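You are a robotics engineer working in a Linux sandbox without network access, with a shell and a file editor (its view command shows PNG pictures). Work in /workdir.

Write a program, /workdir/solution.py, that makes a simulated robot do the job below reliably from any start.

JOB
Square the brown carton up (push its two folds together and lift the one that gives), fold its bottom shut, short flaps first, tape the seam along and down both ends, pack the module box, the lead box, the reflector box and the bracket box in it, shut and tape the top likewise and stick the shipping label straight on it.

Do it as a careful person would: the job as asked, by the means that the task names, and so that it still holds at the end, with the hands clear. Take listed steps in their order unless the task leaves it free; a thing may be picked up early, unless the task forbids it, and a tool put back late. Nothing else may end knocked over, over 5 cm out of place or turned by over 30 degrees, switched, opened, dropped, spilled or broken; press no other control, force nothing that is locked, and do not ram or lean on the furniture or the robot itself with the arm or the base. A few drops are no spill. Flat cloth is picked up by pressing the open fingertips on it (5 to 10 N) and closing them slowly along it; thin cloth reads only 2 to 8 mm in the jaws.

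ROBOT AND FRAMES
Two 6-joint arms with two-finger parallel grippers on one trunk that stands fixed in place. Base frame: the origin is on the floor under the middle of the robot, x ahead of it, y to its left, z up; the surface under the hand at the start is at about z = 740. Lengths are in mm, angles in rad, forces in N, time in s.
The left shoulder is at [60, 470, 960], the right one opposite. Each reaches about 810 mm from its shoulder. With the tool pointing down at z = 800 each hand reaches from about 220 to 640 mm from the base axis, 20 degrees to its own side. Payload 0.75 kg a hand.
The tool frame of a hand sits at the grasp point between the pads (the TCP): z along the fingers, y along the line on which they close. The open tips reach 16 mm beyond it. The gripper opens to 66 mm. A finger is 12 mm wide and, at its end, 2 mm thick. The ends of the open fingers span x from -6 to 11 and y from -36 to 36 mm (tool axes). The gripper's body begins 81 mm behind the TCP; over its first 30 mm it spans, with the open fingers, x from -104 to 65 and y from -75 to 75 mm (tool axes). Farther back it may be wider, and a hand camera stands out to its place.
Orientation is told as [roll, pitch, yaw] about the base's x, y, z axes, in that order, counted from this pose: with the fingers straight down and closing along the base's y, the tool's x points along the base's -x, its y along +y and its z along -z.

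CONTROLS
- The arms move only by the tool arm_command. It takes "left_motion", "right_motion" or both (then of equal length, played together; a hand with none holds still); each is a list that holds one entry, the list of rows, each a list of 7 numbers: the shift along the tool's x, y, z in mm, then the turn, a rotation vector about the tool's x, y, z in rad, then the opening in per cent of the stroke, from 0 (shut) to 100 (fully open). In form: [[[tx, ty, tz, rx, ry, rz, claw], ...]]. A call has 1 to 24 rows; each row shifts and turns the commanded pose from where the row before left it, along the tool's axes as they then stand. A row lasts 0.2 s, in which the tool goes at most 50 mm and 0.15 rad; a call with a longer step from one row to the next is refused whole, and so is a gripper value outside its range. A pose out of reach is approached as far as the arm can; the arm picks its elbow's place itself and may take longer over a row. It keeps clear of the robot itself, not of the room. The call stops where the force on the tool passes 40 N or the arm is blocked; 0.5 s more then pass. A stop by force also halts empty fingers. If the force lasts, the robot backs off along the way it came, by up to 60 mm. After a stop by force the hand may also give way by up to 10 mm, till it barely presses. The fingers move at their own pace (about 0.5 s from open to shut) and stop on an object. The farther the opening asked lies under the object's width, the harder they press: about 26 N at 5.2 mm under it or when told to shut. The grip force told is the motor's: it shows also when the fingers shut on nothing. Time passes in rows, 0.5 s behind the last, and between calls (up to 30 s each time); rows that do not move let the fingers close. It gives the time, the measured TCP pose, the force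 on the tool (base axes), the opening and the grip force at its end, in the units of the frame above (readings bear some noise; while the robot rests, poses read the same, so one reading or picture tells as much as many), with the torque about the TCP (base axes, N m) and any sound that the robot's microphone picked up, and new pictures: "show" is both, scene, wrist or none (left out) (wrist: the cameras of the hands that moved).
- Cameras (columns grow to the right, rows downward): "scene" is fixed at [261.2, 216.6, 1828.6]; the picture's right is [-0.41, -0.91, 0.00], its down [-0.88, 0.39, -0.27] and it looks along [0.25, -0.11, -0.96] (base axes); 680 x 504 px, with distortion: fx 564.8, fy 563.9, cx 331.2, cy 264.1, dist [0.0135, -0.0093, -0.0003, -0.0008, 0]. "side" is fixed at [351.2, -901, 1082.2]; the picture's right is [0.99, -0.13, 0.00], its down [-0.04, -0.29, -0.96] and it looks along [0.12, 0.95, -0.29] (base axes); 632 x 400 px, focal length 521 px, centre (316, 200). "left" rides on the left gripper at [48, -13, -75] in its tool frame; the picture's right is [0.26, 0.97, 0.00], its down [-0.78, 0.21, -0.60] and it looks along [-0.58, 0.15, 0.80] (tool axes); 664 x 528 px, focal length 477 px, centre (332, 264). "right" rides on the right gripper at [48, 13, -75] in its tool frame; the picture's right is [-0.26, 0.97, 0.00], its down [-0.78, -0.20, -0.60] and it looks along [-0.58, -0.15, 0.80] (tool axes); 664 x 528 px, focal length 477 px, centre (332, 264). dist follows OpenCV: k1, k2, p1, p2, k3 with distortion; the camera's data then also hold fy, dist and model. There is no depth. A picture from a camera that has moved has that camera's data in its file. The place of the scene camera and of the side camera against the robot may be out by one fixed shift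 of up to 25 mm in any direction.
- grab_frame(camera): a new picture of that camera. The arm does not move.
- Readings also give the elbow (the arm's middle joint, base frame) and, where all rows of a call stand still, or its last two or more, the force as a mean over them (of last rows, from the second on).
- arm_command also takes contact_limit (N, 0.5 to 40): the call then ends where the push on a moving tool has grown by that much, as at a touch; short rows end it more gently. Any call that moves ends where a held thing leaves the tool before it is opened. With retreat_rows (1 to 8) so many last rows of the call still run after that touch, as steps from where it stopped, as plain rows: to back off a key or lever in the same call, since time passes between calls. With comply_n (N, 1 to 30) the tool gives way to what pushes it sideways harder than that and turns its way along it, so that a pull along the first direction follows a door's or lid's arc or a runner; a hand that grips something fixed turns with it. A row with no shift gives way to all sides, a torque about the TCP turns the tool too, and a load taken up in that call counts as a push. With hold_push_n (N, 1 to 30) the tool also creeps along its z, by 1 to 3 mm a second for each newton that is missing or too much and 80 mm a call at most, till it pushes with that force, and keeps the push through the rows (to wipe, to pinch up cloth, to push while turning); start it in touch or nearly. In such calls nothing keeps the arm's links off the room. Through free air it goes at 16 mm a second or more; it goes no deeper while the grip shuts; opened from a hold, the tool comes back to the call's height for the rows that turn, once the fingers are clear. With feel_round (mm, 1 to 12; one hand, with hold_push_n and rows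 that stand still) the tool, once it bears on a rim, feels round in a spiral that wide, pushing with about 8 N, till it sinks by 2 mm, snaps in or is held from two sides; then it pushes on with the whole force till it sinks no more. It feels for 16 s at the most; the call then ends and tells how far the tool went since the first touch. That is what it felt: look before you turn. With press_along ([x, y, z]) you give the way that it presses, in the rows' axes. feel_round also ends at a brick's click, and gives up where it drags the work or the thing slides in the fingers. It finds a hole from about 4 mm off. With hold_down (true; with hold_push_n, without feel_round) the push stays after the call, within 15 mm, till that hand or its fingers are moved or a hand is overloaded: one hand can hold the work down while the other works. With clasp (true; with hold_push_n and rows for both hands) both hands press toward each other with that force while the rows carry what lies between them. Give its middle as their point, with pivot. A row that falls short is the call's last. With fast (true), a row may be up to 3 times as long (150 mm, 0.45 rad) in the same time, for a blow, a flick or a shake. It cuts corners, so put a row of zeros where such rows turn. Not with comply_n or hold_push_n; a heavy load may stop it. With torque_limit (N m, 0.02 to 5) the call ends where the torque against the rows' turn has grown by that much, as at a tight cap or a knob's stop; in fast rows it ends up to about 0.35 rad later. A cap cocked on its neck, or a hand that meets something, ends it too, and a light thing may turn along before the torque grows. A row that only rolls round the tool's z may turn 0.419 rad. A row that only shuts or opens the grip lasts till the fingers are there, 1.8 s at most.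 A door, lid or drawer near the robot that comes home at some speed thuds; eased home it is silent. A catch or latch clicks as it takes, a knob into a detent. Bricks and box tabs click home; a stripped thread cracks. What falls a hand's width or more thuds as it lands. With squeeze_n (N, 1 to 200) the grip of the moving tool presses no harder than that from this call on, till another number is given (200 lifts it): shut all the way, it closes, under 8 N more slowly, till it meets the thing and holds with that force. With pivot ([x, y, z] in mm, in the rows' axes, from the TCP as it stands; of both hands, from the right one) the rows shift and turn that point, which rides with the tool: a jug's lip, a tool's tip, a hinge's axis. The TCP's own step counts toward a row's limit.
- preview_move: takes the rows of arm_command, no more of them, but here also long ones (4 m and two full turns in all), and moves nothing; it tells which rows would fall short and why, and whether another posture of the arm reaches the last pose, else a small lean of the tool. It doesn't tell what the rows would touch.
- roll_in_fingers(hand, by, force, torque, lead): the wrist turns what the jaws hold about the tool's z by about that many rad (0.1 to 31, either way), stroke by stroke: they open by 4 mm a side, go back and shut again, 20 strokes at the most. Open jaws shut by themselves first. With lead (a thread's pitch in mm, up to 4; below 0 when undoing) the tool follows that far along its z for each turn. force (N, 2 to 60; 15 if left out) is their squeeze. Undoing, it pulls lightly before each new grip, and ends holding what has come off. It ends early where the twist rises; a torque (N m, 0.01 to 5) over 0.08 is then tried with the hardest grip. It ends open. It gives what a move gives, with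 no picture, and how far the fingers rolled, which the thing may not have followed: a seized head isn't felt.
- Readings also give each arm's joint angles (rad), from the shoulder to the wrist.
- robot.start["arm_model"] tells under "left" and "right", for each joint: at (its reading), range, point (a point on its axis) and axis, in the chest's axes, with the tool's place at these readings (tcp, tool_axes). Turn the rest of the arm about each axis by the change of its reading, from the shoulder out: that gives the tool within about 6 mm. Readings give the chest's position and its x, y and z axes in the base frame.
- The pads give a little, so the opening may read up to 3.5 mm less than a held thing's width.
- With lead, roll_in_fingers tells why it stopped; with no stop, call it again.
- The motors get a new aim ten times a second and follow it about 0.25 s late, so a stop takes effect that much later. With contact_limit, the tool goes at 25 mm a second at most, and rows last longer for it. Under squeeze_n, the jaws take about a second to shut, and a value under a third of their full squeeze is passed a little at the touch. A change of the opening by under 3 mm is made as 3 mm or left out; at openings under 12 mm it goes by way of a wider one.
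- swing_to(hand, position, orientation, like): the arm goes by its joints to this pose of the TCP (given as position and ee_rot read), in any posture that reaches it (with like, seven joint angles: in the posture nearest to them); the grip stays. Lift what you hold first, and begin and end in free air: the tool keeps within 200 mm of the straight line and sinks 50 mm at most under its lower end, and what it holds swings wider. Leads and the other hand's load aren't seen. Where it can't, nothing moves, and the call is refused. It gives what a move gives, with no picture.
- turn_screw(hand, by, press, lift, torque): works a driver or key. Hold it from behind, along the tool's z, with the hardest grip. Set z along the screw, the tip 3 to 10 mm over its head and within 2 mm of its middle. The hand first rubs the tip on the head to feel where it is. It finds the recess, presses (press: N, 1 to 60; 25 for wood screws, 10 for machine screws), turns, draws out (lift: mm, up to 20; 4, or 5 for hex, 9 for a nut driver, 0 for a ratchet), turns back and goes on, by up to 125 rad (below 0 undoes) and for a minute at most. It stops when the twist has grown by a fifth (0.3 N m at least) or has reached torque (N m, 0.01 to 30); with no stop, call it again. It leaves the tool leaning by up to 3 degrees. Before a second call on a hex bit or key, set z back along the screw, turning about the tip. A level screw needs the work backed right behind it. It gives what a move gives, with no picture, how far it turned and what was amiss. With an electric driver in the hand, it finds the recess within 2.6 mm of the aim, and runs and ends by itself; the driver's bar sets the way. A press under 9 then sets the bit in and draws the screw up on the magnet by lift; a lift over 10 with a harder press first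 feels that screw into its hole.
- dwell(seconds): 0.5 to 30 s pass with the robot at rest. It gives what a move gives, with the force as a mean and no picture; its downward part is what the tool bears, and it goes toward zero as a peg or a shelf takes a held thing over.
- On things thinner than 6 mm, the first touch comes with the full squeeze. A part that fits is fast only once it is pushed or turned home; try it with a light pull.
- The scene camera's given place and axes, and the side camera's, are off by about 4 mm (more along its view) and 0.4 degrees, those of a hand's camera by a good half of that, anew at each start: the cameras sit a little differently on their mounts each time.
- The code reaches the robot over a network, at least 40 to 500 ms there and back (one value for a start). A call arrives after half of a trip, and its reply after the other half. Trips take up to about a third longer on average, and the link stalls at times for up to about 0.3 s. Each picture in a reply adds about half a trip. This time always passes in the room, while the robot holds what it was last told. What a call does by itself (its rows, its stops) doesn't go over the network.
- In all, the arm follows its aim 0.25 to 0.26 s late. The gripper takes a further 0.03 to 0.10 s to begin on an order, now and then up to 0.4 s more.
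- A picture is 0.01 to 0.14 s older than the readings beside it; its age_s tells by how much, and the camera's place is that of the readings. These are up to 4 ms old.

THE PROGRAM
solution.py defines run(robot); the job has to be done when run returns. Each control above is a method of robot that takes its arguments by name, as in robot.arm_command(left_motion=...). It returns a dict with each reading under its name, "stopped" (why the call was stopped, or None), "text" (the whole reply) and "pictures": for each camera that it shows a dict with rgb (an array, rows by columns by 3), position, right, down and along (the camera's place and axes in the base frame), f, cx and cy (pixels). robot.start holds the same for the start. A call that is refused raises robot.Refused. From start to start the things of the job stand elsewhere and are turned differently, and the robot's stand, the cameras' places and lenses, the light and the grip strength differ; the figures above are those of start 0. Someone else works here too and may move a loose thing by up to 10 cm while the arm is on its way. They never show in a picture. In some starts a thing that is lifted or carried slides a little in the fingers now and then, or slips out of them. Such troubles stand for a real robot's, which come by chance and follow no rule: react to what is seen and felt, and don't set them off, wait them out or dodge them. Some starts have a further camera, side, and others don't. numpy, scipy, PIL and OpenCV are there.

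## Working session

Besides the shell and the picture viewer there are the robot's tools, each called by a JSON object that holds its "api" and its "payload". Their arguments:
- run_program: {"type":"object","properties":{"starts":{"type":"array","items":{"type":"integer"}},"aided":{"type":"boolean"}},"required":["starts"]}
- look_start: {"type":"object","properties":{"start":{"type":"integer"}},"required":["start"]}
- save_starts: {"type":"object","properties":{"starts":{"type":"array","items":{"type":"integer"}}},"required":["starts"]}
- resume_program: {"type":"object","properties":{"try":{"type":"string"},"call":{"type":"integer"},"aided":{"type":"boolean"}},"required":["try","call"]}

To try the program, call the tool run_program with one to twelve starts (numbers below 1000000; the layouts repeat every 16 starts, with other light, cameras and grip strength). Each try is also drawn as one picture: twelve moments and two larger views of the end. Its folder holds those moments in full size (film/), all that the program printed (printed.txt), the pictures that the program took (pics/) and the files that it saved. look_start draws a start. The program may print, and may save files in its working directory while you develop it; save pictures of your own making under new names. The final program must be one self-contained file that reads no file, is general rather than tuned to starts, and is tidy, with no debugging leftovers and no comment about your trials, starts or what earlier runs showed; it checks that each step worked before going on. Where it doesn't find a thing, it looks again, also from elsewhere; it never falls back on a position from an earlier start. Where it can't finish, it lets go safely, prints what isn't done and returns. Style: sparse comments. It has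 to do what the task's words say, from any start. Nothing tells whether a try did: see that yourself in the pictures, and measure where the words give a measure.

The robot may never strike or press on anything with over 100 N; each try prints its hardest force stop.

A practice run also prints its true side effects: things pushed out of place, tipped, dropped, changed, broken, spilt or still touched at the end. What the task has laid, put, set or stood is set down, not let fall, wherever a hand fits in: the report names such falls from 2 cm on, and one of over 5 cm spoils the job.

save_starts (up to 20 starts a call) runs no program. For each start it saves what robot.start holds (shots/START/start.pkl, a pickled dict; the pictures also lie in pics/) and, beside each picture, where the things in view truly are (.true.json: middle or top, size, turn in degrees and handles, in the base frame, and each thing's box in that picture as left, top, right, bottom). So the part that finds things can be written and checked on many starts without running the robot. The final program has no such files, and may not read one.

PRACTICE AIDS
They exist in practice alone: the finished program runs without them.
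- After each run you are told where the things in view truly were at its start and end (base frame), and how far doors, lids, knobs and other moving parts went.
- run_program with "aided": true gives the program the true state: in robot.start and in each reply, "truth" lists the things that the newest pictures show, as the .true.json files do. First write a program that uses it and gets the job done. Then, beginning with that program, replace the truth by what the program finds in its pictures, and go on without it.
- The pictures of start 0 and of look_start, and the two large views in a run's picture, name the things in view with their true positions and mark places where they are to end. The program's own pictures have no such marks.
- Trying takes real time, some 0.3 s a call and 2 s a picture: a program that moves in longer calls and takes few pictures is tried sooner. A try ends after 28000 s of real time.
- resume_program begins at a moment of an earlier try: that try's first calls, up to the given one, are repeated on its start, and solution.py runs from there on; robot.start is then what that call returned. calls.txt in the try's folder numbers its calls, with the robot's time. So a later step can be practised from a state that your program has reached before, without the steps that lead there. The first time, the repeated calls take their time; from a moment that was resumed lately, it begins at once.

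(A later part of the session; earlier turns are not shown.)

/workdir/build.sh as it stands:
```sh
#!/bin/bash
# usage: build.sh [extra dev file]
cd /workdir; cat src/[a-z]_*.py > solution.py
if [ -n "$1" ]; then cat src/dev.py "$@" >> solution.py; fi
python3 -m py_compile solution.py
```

```bash
cd /workdir; cat src/k_run.py; cat src/dev.py; cat tmp/full.py
```

```text
# ---------------------------------------------------------------- the whole job

def back_off(job):
    """Takes each hand away from what it may be touching."""
    rig = job.rig
    for arm in rig.arms:
        if arm in job.held and job.held[arm][0] != "label" and arm.width < 12:
            job.let_go(arm)
        arm.load = arm.load[:1] * (arm in job.held)
        here, solids = arm.place(), job.solids() + [job.carton.bulk()] if job.board is not None else []
        if room([here], np.vstack([OPEN_HAND, arm.carried]), solids + [TOP]) < 25:
            for back, up in ((45, 45), (45, 10), (20, 40), (15, 0)):
                try:
                    rig.move(arm, here @ pose((0, 0, -back / 3)), shifted(here @ pose((0, 0, -back)), up * EZ), step=8)
                    break
                except (Failed, rig.robot.Refused):
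                    continue


def attempt(job, step, *arguments, tries=4):
    for left in range(tries, 0, -1):
        try:
            return step(job, *arguments)
        except Exception as trouble:
            print(f"{step.__name__.replace('_', ' ')}: {trouble}")
            back_off(job)
            if left == 1:
                raise


def stand_back(job):
    """Leaves both hands empty and clear."""
    for arm in job.rig.arms:
        try:
            if arm in job.held:
                job.put_back(arm)
            if job.board is not None:
                job.park(arm)
        except Exception as trouble:
            print(f"standing back: {trouble}")


STEPS = [("finding the things", [(calibrate,), (take_stock,)]),
         ("squaring the carton", [(open_flat,), (stand_up,), (make_square,)]),
         ("shutting the bottom", [(fold_short_flaps,), (fold_long_flaps,)]),
         ("taping the bottom", [(tape_seam,)]),
         ("packing", [(turn_over,), (spread_flaps,), (pack, "module box"), (shove_module,),
                      (pack, "lead box"), (pack, "reflector box"), (pack, "bracket box")]),
         ("shutting the top", [(fold_short_flaps,), (fold_long_flaps,)]),
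         ("taping the top", [(tape_seam,)]),
         ("labelling", [(stick_label,)]),
         ("putting the tape gun back", [(return_gun,)])]


def run(robot):
    job = Job(Rig(robot))
    for n, (_, steps) in enumerate(STEPS):
        try:
            for step in steps:
                attempt(job, *step)
        except Exception:
            print("Not done:", ", ".join(name for name, _ in STEPS[n:]))
            break
    stand_back(job)


# ---- development harness
import os, pickle, time, json, traceback
np.set_printoptions(precision=1, suppress=True, linewidth=200)
class Counted:
    def __init__(self, robot):
        self._r = robot; self.n = 0; self.start = robot.start; self.Refused = robot.Refused; self.last = robot.start; self.truth = {}
    def __getattr__(self, name):
        f = getattr(self._r, name)
        def g(**k):
            try: r = f(**k)
            except self.Refused as e:
                print(f'   #{self.n} {name} REFUSED', str(e)[:140]); raise
            self.n += 1
            if 'time' in r: self.last = r
            extra = [l for l in r.get('text', '').split('\n') if l and not l.startswith(('time', 'left_', 'right_', 'chest', 'picture')) and 'joints allow' not in l and 'stops so far' not in l]
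            if r.get('stopped'): extra.append('STOPPED ' + str(r['stopped']))
            if extra and name != 'grab_frame': print(f'   #{self.n} {name}:', ' | '.join(extra)[:200])
            if r.get('pictures'):
                self.truth = {t['name'].replace('brown carton ', ''): t for t in r.get('truth', [])}
            return r
        return g
class _P(pickle.Pickler):
    def persistent_id(self, o):
        if isinstance(o, type) and globals().get(o.__name__) is o and o.__module__ == Counted.__module__: return 'cls:' + o.__name__
        if isinstance(o, Counted): return 'robot'
def checkpoint(job, name):
    robot = job.rig.robot
    _P(open(f'ck_{name}.pkl', 'wb')).dump((robot.n, job))
    print(f'== ck_{name}: call {robot.n} t {robot.last["time"]:.0f} cpu {time.process_time():.0f}')
def restore(robot, path):
    class U(pickle.Unpickler):
        def persistent_load(self, k): return robot if k == 'robot' else globals()[k[4:]]
    n, job = U(open('/workdir/runs/' + path, 'rb')).load()
    if robot is not None: robot.n = n
    if isinstance(job, Job):
        for k, v in vars(Job(job.rig)).items(): vars(job).setdefault(k, v)
    return job
def keep(name, obj): _P(open(name + '.pkl', 'wb')).dump((0, obj))
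def report(arm, tag=''):
    r = RIG.robot.last; P = arm.place(); G = arm.goal()
    print(f'{tag} [{RIG.robot.n}] {arm.name} at', P[:3, 3], 'err', P[:3, 3] - G[:3, 3], 'F', r[arm.name + '_contact_force'], 'w', arm.width)
def snap(*cams):
    tr = {}
    for c in cams or ('scene', 'side'):
        try: RIG.call('grab_frame', camera=c); tr.update(RIG.robot.truth)
        except RIG.robot.Refused: pass
    RIG.robot.truth = tr
def true_carton(T=None):
    T = T or RIG.robot.truth
    th = [t['now'] if 'back' not in k else 180 - t['now'] for k, t in T.items() if k.endswith('wall')]
    a = rad(th[0]) if th else np.pi / 2
    c, s = np.cos(a), np.sin(a)
    walls = dict(front=vec(0, 75 * c, -75 * s - 1.7), back=vec(0, -75 * c, 75 * s + 1.7), left=vec(0, 110 + 1.7 * s, 1.7 * c), right=vec(0, -110 - 1.7 * s, -1.7 * c))
    P, Q = [], []
    for k, t in T.items():
        w = k.split()
        if k == 'brown carton': P.append(walls['front']); Q.append(t['centre'])
        elif w[-1] == 'wall': P.append(walls[w[0]]); Q.append(t['centre'])
        elif w[-1] == 'flap': P.append(walls[w[0]] + EX * (50.5 if w[0] in ('front', 'back') else 46.5) * (1 if w[1] == 'top' else -1)); Q.append(t['pivot'])
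    if len(P) < 3: return None, None
    P, Q = np.array(P), np.array(Q)
    R = Rotation.align_vectors(Q - Q.mean(0), P - P.mean(0))[0].as_matrix()
    return pose(Q.mean(0) - R @ P.mean(0), R), np.degrees(a)
def truth_line():
    T = RIG.robot.truth
    if not T: return ''
    C, th = true_carton()
    fl = ' '.join(f"{''.join(w[0] for w in k.split()[:2])}={t['now']:.0f}" for k, t in sorted(T.items()) if k.endswith('flap') and abs(t['now']) > 2)
    if C is None: return ' | true ' + fl + str([(t['centre'], t['yaw'], t['tilt']) for k, t in T.items() if k == 'brown carton'])
    return f" | true {C[:3, 3].round()} az {wrap(azimuth_of(C[:3, 1]), 180):.0f} axis {(100 * C[:3, 0]).round().astype(int)} th {th:.0f} " + fl
def state(tag='', cams=('scene', 'side')):
    if cams: snap(*cams)
    print(f'{tag} [{RIG.robot.n}]' + truth_line())
def _told(c):
    return f"{c.place[:2, 3].round()} az {np.degrees(heading(c.place)):.0f} {'lying' if c.lying else round(c.level)} th {c.angle:.0f} short {c.short:.0f} long {c.long:.0f}"
_survey, _glance = Job.survey, Job.glance
def survey(job, *a, **k):
    before = dict(job.places)
    _survey(job, *a, **k)
    moved = [f'{n} {flat_values(T) * (1, 1, 57.3)}' for n, T in job.places.items() if n not in before or apart(before[n], T)[0] > 8]
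    print(f'  survey [{job.rig.robot.n}]', _told(job.carton) + truth_line(), *moved)
def glance(job):
    _glance(job); print(f'  glance [{job.rig.robot.n}]' + truth_line())
Job.survey, Job.glance = survey, glance
_back_off = back_off
def back_off(job):
    r = job.rig.robot.last
    print('    misses', *(f"{a.name} {a.miss()} F {r.get(a.name + '_contact_force')} w {a.width}" for a in job.rig.arms))
    _back_off(job)
FLAT_STEPS = [step for _, steps in STEPS for step in steps]
def quiet_run(robot, **k):
    import builtins, io
    global print
    log = open('log.txt', 'w'); short = []
    def print(*a):
        line = ' '.join(str(x) for x in a); log.write(line + '\n'); log.flush()
        if not line.startswith((' ', '==')) or 'STOPPED' in line or 'thud' in line: short.append(line[:170])
    dev_run(robot, **k)
    builtins.print('\n'.join(short[:4] + short[4:][-5:]))
def dev_run(robot, resume=None, until=99, tries=2, then=None):
    global RIG
    robot = Counted(robot)
    job = restore(robot, resume) if resume else Job(Rig(robot))
    RIG = job.rig
    first = int(resume.split('ck_')[1][:2]) + 1 if resume else 0
    try:
        for k, step in list(enumerate(FLAT_STEPS))[first:until + 1]:
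            attempt(job, *step, tries=tries)
            checkpoint(job, f'{k:02d}_{step[0].__name__}')
        if then: then(job)
        if until >= len(FLAT_STEPS): stand_back(job)
    except Exception as e:
        print('GAVE UP', repr(e), [f'{f.name}:{f.lineno}' for f in traceback.extract_tb(e.__traceback__)][2:])
        checkpoint(job, 'failed'); state('end')
    return job
def run(robot): quiet_run(robot, tries=3)
```

```bash
cd /workdir; ./build.sh; cp -r src old/src_1945; tail -5 solution.py; cat src/h_tape.py
```

```text
                attempt(job, *step)
        except Exception:
            print("Not done:", ", ".join(name for name, _ in STEPS[n:]))
            break
    stand_back(job)


# ---------------------------------------------------------------- taping

END = LENGTH / 2 + CARD_THICK


def stretch(*keys):
    """Rows from key to key; each key ends with the number of rows that lead to it."""
    return [keys[0][:-1]] + [row for a, b in zip(keys, keys[1:]) for row in np.linspace(a[:-1], b[:-1], b[-1] + 1)[1:]]


# The roller's track: along the seam, over the carton's top, the gun's pitch, the shares of the hand's lead and of its push
# on an end wall, and the push down.
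TO_FAR_END = stretch((END + 36, 30, 100, 0, 0, 0, 0), (END + 30, -48, 128, 0, 0, 0, 7), (END + 14, -48, 130, 0, 0, 0, 3))
UP_THE_END = stretch((END + 12, -48, 130, 1, 1, 0, 0), (END + 12, -9, 130, 1, 1, 0, 7))
OFF_THE_END = stretch((END + 12, -9, 130, 1, 1, 0, 0), (END + 12, -9, 130, 0.2, 0.55, 0, 5), (END + 15, -2, 128, 0, 0, 0, 3),
                      (END + 14, 42, 103, 0, 0, 0, 7))
ONTO_THE_TOP = stretch((END + 8, 42, 100, 0, 0, 0, 0), (END - 16, 38, 84, 0, 0, 0, 6), (END - 16, 18, 81, 0, 0, 0, 5),
                       (END - 16, 13, 81, 0, 0, 9, 4))
FIRST_HALF = stretch((END - 22, 11, 83, 0, 0, 10, 0), (END - 40, 11, 88, 0, 0, 10, 3), (0, 11, 88, 0, 0, 10, 12))
SECOND_HALF = stretch((-5, 11, 88, 0, 0, 10, 0), (-END + 20, 11, 86, 0, 0, 10, 14), (-END + 3, 11, 86, 0, 0, 9, 6),
                      (-END + 3, 20, 86, 0, 0, 0, 3), (-END - 12, 24, 60, 0, 0, 0, 6), (-END - 24, 12, 30, 0, 0, 0, 7),
                      (-END - 22, -13, 20, 0, 0, 0, 4), (-END - 14, -13, 20, 0, 0, 0, 2))
DOWN_THE_END = stretch((-END - 12, -13, 20, -1, -1, 0, 0), (-END - 12, -46, 32, -1, -1, 0, 6))
CUT = stretch((-END - 12, -46, 32, -1, -1, 0, 0), (-END - 12, -46, 32, -0.2, -0.55, 0, 5), (-END - 20, -42, 37, 0, 0, 0, 3),
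              (-END - 26, -5, 55, 0, 0, 0, 6), (-END - 45, 30, 76, 0, 0, 0, 6), (-END - 85, 50, 85, 0, 0, 0, 5))
# How far the fingers stand open when the handle is levered round in them by so many degrees.
PRY_ANGLES = np.arange(0.0, 40)
PRY_WIDTHS = 21.8 / np.cos(rad(PRY_ANGLES)) + 12 * np.tan(rad(PRY_ANGLES))


def gun_axes(azimuth, pitch):
    return rot_z(rad(azimuth)) @ rot_x(np.pi / 2) @ rot_z(-rad(pitch))


def gun_at(carton, s, z, pitch, lead=0.0):
    """The gun's pose with its roller at s along the seam and z over the shut flaps, turned on about the grip by the lead."""
    grip = GUN_HOLD[:3, 3]
    return carton.top() @ pose((s, 0, z), gun_axes(0, pitch)) @ pose(grip - ROLLER, rot_z(-rad(lead))) @ pose(-grip)


def track_of(carton, hold):
    steps = (TO_FAR_END + UP_THE_END + OFF_THE_END + FIRST_HALF + SECOND_HALF + DOWN_THE_END + CUT)[::4] + CUT[-1:]
    return [gun_at(carton, *step[:3], 22 * step[3]) @ hold for step in steps]


def outreach(arm, poses):
    """How far out from the shoulder the wrist gets; far out, the shoulder cannot lift the gun."""
    return max(np.linalg.norm((apply(T, (0, 0, -HAND)) - arm.shoulder)[:2]) for T in poses)


def plan_track(job, carton, hold):
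    arm, poses = job.rig.right, track_of(carton, hold)
    points = np.vstack([BODY, apply(inv(hold), GUN_POINTS)])
    cost, _, posture = rate(arm, [(0, poses, None)], points, job.solids("tape gun") + [PLATE], 25, bend=-1)
    reach = outreach(arm, poses)
    check(reach < 530, "the seam is too far for the tape gun")
    return cost + max(0.0, reach - 490) / 20, posture


def raising(lying, azimuth, slide):
    """The gun's way from lying to hanging nose down. While it is flat, the table bears its nose, which slides back."""
    nose = ROLLER - GUN_LEVEL * EZ
    first = lying @ pose(nose)
    last, way = pose(first[:3, 3] - slide * lying[:3, 0], gun_axes(azimuth, 70)), []
    for t in np.linspace(0, 1, 33):
        T = blend(first, last, t) @ pose(-nose)
        lift = TABLE - apply(T, GUN_POINTS)[:, 2].min() - 2 + 500 * max(0, t - 0.8)
        way.append(shifted(T, lift * EZ))
    return way


def plan_gun(job, carton):
    """The right hand's way with the gun. It takes the handle aslant, so that the wrist need not flip afterwards."""
    options, lying, grip = [], job.places["tape gun"], GUN_HOLD[:3, 3]
    for slant, turn, slide in product((11, 15), (-20, 0, -40, 20), (70, 130, 190)):
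        first = lying @ pose(grip + EZ, rot_x(rad(slant))) @ pose(-grip)
        way = [T @ GUN_HOLD for T in [first] + raising(first, np.degrees(heading(lying)) + turn, slide)]
        cost = (slant - 11) / 8 + abs(turn + 20) / 60 + slide / 400 + max(0.0, outreach(job.rig.right, way[8:]) - 440) / 40
        options.append((cost, reaching(way[0])[:2] + way[1::4], way))
    points = np.vstack([BODY, finger_points(GUN_OPENING), apply(inv(GUN_HOLD), GUN_POINTS)])
    return rate(job.rig.right, options, points, job.solids("tape gun") + [carton.bulk()], 20, bend=-1)


def straddle(carton, R, fold, out=0.0):
    """Open fingertips on both long flaps, one on each side of the seam, and their opening."""
    _, y, z = apply(inv(carton.place) @ carton.flap(0, fold), (-CARD_THICK / 2, 0, 56))
    return carton.place @ tip_at((-75, 0, z + out + 6 * abs(R[2, 0])), R), 2 * y


def plan_straddle(job, carton):
    axes = [(abs(tilt - 35) / 20 + roll / 900, stance(0, tilt, roll)) for tilt in (35, 25, 45) for roll in (0, 180)]
    options = [(cost, [straddle(carton, R, *key)[0] for key in ((50, 45), (90, 0))], R) for cost, R in axes]
    return rate(job.rig.left, options, OPEN_HAND, job.solids())


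def plan_steady(job, carton):
    """The left fingertips on the flap beside the seam, out of the gun's way."""
    options = []
    for azimuth in (-90, -75, -60):
        for s in (0, -30):
            poses = [carton.place @ touch(vec(s, 58, carton.level + CARD_THICK / 2), EZ, stance(azimuth, 40, 180), out)
                     for out in (50, 0)]
            options.append(((90 + azimuth) / 60 - s / 100, poses, poses[1]))
    return rate(job.rig.left, options, SHUT_HAND, job.solids())


def taping_cost(job, carton):
    """How hard it is to fold the long flaps and tape the carton at this place."""
    carton = carton.facing_away()
    shut = carton.but(short=90.0, long=50.0)
    check(-50 < azimuth_of(carton.place[:3, 0]) < -14, "the seam lies askew for the tape gun")
    cost = plan_track(job, shut, GUN_HOLD)[0] + plan_straddle(job, shut)[0] + plan_steady(job, shut)[0]
    plan_gun(job, shut)
    plan_flaps(job, carton, LONG)
    return cost


def take_gun(job):
    arm, lying = job.rig.right, job.places["tape gun"]
    _, way, posture = plan_gun(job, job.carton)
    pinch_gun(job, way[0], posture)
    hold = inv(pose((4.5, -2, 1.5), rot_y(rad(1.5)))) @ GUN_HOLD
    job.take_up(arm, "tape gun", hold)
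    job.way_back[arm] = [lying] + [T @ inv(hold) for T in way[1:]], GUN_OPENING
    job.rig.play({arm: way[1:]})
    job.check_grip(arm)


def return_gun(job):
    """Slides the gun back to where it belongs if it has been moved from there."""
    def astray():
        job.survey(wanted=["tape gun"])
        distance, turn = apart(job.places["tape gun"], job.gun_home)
        return distance > 25 or turn > rad(14)

    if astray():
        arrange(job, lambda carton: plan_slide(job, carton, job.gun_home)[0], (-40, -20, -60, 0), 60)
        slide_gun(job, job.gun_home)
        check(not astray(), "the tape gun is not back in its place")


def sight_roller(job, loose_end=True):
    """Sees with the left camera where the roller hangs, and corrects the hold for the gun's twist."""
    rig, arm = job.rig, job.rig.right
    rig.settle(arm, within=3)
    job.check_grip(arm)
    hold, view = job.held[arm][1], rig.look(rig.left)
    gun = arm.place() @ inv(hold)
    facing = pose(apply(gun, ROLLER), np.column_stack([EZ, gun[:3, 2], np.cross(EZ, gun[:3, 2])]))
    leeway = 40.0 * loose_end
    tape = view.flatten(facing, np.arange(-22 - leeway, 11 + leeway), np.arange(-106.0, 107), np.float32(view.tinted(12, 48, 0.5)))
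    shape = np.full((33, 73), -0.4, np.float32)
    shape[:10], shape[10:, 12:-12] = -1.2 * loose_end, 1
    score = cv2.matchTemplate(tape, shape, cv2.TM_CCORR) / (shape > 0).sum()
    up, aside = np.unravel_index(score.argmax(), score.shape) - vec(leeway, 70)
    twist = pose(GUN_HOLD[:3, 3], rot_y(-aside / (ROLLER - GUN_HOLD[:3, 3])[0])) @ pose(-GUN_HOLD[:3, 3])
    if score.max() > 0.55:
        job.take_up(arm, "tape gun", inv(twist) @ hold)
    check(score.max() > 0.55 and abs(up) < 18 and apart(job.held[arm][1], GUN_HOLD)[1] < rad(12), "the gun has slid in the fingers")


def roll_along(job, steps, lead=0.0, push=0.0, rise=0.0, shift=0.0):
    arm, carton = job.rig.right, job.carton
    hold = job.held[arm][1]
    job.rig.play({arm: [gun_at(carton, s + shift, z + rise * abs(share), pitch, lead * share) @ hold for s, z, pitch, share, *_ in steps]},
                 loads={arm: [[(carton.place[:3, :3] @ (push * share, 0, down), apply(inv(hold), ROLLER))]
                              for *_, share, down in steps]})


def pry_of(arm):
    return np.interp(arm.width, PRY_WIDTHS, PRY_ANGLES)


def roller_at(job, way=0):
    """Where the roller is over the carton's top; way tells which way round the handle may be levered."""
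    arm, grip = job.rig.right, GUN_HOLD[:3, 3]
    gun = arm.place() @ inv(job.held[arm][1]) @ pose(grip, rot_z(rad(way * pry_of(arm))))
    return apply(inv(job.carton.top()) @ gun, ROLLER - grip)


def press_wall(job, step, within, harder=0, lead=0.0, push=0.0, rise=0.0):
    """Presses the roller on an end wall at the step's height. That levers the fingers open, which gauges the push;
    the hand turns on by the same angle, its lead. Gives the lead, the push and the rise that it takes."""
    arm, last, firm = job.rig.right, -np.inf, False
    enough = np.interp(arm.squeeze, (21, 33), (13, 5)) + harder
    for _ in range(14):
        pried, (s, _, z) = pry_of(arm), roller_at(job, step[3])
        check(abs(s) > END - 4, "the roller has not met the end of the carton")
        firm, low = firm or pried > enough or push > 13 + harder / 2, step[1] - z
        if firm and abs(low) < within:
            break
        if not firm:
            if pried < last + 2.5 and (push or abs(low) < 6):
                push += 1.5 + 1.5 * (not push)
            rise, lead, last = rise - 1.6 * (pried + 1 - lead), pried + 1, pried
        rise = np.clip(rise + 0.6 * low, -30, 30)
        roll_along(job, [step], lead, push, rise)
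    return lead, push, rise


def lift_off(rig, arm):
    arm.load = []
    rig.move(arm, arm.goal() @ pose((0, 0, -15)), step=5)
    rig.move(arm, arm.goal() @ pose((0, 0, -40)))


def press_flaps(job):
    """Holds both long flaps down with the left fingertips."""
    rig, arm, carton = job.rig, job.rig.left, job.carton
    _, R, posture = plan_straddle(job, carton)
    job.go(arm, posture, STROKE)
    job.glance()
    steps = [(50, out) for out in (32, 20, 10, 0)] + [(fold, 0) for fold in (*range(53, 91, 3), 90, 90)]
    poses, openings = zip(*(straddle(carton, R, *step) for step in steps))
    rig.play({arm: poses}, {arm: openings}, {arm: [[(np.interp(fold, [53, 90], [0, 14]) * EZ, TIP)] for fold, _ in steps]})
    arm.load = [(14 * EZ, TIP)]
    check(abs(arm.miss()[2]) < 7, "the long flaps do not lie down")
    job.carton = carton.but(long=90.0)


def start_strip(job):
    """Rolls the tape up the far end, where it is heard to come off the roll. Tells how far out that end was felt."""
    rig, arm = job.rig, job.rig.right
    job.go(arm, plan_track(job, job.carton, job.held[arm][1])[1])
    for harder in (0, 4, 8):
        sight_roller(job)
        rig.heard = ""
        roll_along(job, TO_FAR_END)
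        pressing = press_wall(job, UP_THE_END[0], 12, harder)
        roll_along(job, UP_THE_END, *pressing)
        pressing = press_wall(job, UP_THE_END[-1], 4, harder, *pressing)
        stuck, out = "rip" in rig.heard, roller_at(job, 1)[0] - UP_THE_END[-1][0]
        rig.heard = ""
        roll_along(job, OFF_THE_END[:None if stuck else 8], *pressing)
        if stuck:
            return out
        rig.move(arm, *(gun_at(job.carton, *step[:3]) @ job.held[arm][1] for step in TO_FAR_END[7::-7]), step=15)
    raise Failed("the tape does not take on the carton")


def land_roller(job, out):
    """Sets the roller on the top just behind the edge, and corrects the hold for the gun's creep along its handle."""
    arm = job.rig.right
    sight_roller(job, loose_end=False)
    for farther in (0, 8):
        roll_along(job, ONTO_THE_TOP, shift=min(out, 0) - farther)
        z = roller_at(job)[2]
        if z > -2 and pry_of(arm) < 8:
            return job.take_up(arm, "tape gun", pose((11 - z, 0, 0)) @ job.held[arm][1])
        roll_along(job, OFF_THE_END[8:])
    raise Failed("the roller has not got on to the carton")


def finish_strip(job):
    """Rolls the tape down the near end, again and harder if it is not heard to take, and cuts it.
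    Tells whether it has stayed in one piece."""
    rig, whole = job.rig, True
    for harder in (0, 4, 8):
        whole, rig.heard = whole and "snap" not in rig.heard, ""
        pressing = press_wall(job, DOWN_THE_END[0], 7, harder)
        whole = whole and "snap" not in rig.heard
        roll_along(job, DOWN_THE_END, *pressing)
        pressing = press_wall(job, DOWN_THE_END[-1], 8, harder, *pressing)
        if "rip" in rig.heard or harder == 8:
            break
        roll_along(job, CUT[:8] + stretch((*CUT[8], 0), (*SECOND_HALF[-3], 5), (*SECOND_HALF[-1], 2)), *pressing)
    roll_along(job, CUT, *pressing)
    return whole


def steady_carton(job):
    """Shifts the left hand from the seam to the flap beside it."""
    rig, arm = job.rig, job.rig.left
    lift_off(rig, arm)
    _, steady, posture = plan_steady(job, job.carton)
    job.go(arm, posture, 0)
    rig.move(arm, shifted(steady, 8 * EZ), step=12)
    rig.move(arm, steady, step=3)
    arm.load = [(14 * EZ, TIP)]
    rig.play({arm: [steady] * 2})


def withdraw_gun(job):
    """Takes the gun back over the carton, leaning it so that the wrist keeps off its dead point."""
    arm, (s, _, z) = job.rig.right, roller_at(job)
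    out = np.copysign(max(abs(s), (END + 50) * (z < 0)), s)
    job.rig.move(arm, *(job.carton.top() @ pose((s, 0, z), rot_x(rad(tilt)) @ gun_axes(0, 85)) @ pose(-ROLLER) @ job.held[arm][1]
                        for s, z, tilt in ((out, z + 5, 0), (out, 75, 12), (END, 75, 12))), step=18)


def lay_tape(job):
    """One strip up the far end, along the seam and down the near end. Tells whether it has stayed in one piece."""
    rig = job.rig
    left, right = rig.arms
    press_flaps(job)
    try:
        land_roller(job, start_strip(job))
        roll_along(job, FIRST_HALF)
        steady_carton(job)
        roll_along(job, SECOND_HALF)
        return finish_strip(job)
    finally:
        if right in job.held:
            withdraw_gun(job)
        lift_off(rig, left)
        job.carton.long = 50.0


def tape_on(view, frame, lengths):
    """For each length along the frame's x, whether tape lies there: it is more saturated than the card or, in glare, redder."""
    found = []
    for image, times in ((view.colours()[1], 1.22), (view.rgb[..., 0] - view.rgb[..., 1], 1.35)):
        strip, beside = (np.median(view.flatten(frame, lengths, ys, image), axis=1)
                         for ys in (np.arange(-9.0, 10, 2), np.r_[-58:-43:2.0, 44:59:2.0]))
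        found.append(strip > times * np.median(beside))
    return found[0] | found[1]


def seam_taped(job):
    """The share of the upper seam that has tape on it."""
    return tape_on(job.rig.look(), job.carton.top(), np.arange(-102.0, 103, 3)).mean()


def tape_holds(job):
    """Looks at the seam and at both ends."""
    rig, top = job.rig, job.carton.facing_away().top()
    if seam_taped(job) < 0.9:
        return False
    for arm, end in ((rig.left, top @ pose(R=rot_z(np.pi))), (rig.right, top)):
        down = end @ pose((END, 0, 0), rot_y(np.pi / 2))
        inward = azimuth_of(-end[:3, 0])
        directions = [(inward - turn, tilt) for turn in (40, 20, 55, 0, -25) for tilt in (55, 42, 68)]
        if tape_on(job.peek(arm, apply(down, (30, 0, 0)), directions, 230), down, np.arange(8.0, 33, 2)).mean() < 0.9:
            return False
    return True


def tape_seam(job):
    rig = job.rig
    if rig.right in job.held:
        job.put_back(rig.right)
    job.survey(*(job.carton.but(long=fold) for fold in (50.0, 90.0)), free=("long",), wanted=["tape gun"])
    if job.carton.long < 41:
        fold_long_flaps(job)
        job.survey(free=("long",))
    job.carton = job.carton.facing_away()
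    take_gun(job)
    whole = lay_tape(job)
    job.put_back(rig.right)
    job.survey(*(job.carton.but(long=fold) for fold in (50.0, 90.0)), free=("long",))
    check(whole and tape_holds(job), "the tape does not run along the seam and down both ends")
    job.carton.long = 90.0
```

{"api": "run_program", "payload": {"starts": [54]}}

```text
start 54: the program ran to its end; ended at 2126 s after 882 calls; force stops 1, the hardest at 40 N; side effects: none; picture: runs/110_start54/film.png
truly, at the start (base frame, mm): brown carton middle [312.0, 40.0, 742.0], turned -87.0 degrees; module box middle [263.0, 326.0, 758.0], turned -70.0 degrees; brown carton inside top [267.0, 38.0, 818.0], turned -87.0 degrees; lead box middle [422.0, 255.0, 755.0], turned 1.0 degrees; reflector box middle [387.0, 405.0, 751.0], turned -109.0 degrees; bracket box middle [359.0, -483.0, 756.0], turned 117.0 degrees; shipping label middle [520.0, 286.0, 815.0], turned -82.0 degrees; brown carton back wall middle [320.0, -110.0, 751.0], turned to 178.0 degrees (shut 90.0, open 0.0); brown carton back top flap middle [409.0, -105.0, 751.0], turned to 0.0 degrees (shut 90.0, open 0.0); brown carton back bottom flap middle [232.0, -115.0, 751.0], turned to 0.0 degrees (shut 90.0, open 0.0); brown carton front top flap middle [401.0, 45.0, 742.0], turned to 0.0 degrees (shut 90.0, open 0.0); brown carton left wall middle [310.0, 75.0, 748.0], turned to 2.0 degrees (shut 90.0, open 0.0); brown carton left top flap middle [395.0, 80.0, 748.0], turned to 0.0 degrees (shut 90.0, open 0.0); brown carton front bottom flap middle [223.0, 35.0, 742.0], turned to 0.0 degrees (shut 90.0, open 0.0); brown carton left bottom flap middle [225.0, 70.0, 748.0], turned to 0.0 degrees (shut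 90.0, open 0.0); label feeder middle [546.0, 290.0, 777.0], turned -82.0 degrees
truly, at the end (base frame, mm): brown carton middle [356.0, -67.0, 792.0], turned 140.0 degrees; module box middle [435.0, 26.0, 765.0], turned -39.0 degrees; brown carton inside top [405.0, -8.0, 748.0], turned 140.0 degrees; lead box middle [380.0, -31.0, 758.0], turned -130.0 degrees; reflector box middle [381.0, -31.0, 784.0], turned 51.0 degrees; bracket box middle [384.0, -30.0, 811.0], turned 51.0 degrees; shipping label middle [424.0, 18.0, 845.0], turned -130.0 degrees
truly, parts that move: brown carton back wall turns from 90 (shut) to 0 (open) degrees: 178 at the start, 56.9 to 178 on the way, 89.9 at the end; brown carton back top flap turns from 90 (shut) to 0 (open) degrees: 0 at the start, -98.8 to 90.3 on the way, 90.3 at the end; brown carton back bottom flap turns from 90 (shut) to 0 (open) degrees: 0 at the start, -7.4 to 90.3 on the way, 90 at the end; brown carton front top flap turns from 90 (shut) to 0 (open) degrees: 0 at the start, -101.1 to 90.3 on the way, 90.1 at the end; brown carton left wall turns from 90 (shut) to 0 (open) degrees: 2 at the start, 2 to 123.1 on the way, 90.1 at the end; brown carton left top flap turns from 90 (shut) to 0 (open) degrees: 0 at the start, -0.1 to 136.4 on the way, 90 at the end; brown carton front bottom flap turns from 90 (shut) to 0 (open) degrees: 0 at the start, -2.7 to 90.3 on the way, 90 at the end; brown carton left bottom flap turns from 90 (shut) to 0 (open) degrees: 0 at the start, 0 to 138.9 on the way, 89.7 at the end
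open flat: stopped in row 4 (right hand): the force on the tool passed its limit at 40 N (the readings are from after the stop); the commanded pose is now the measured one
tape seam: stopped in row 15 (right hand): the held thing left the tool; the commanded pose is now the measured one
```

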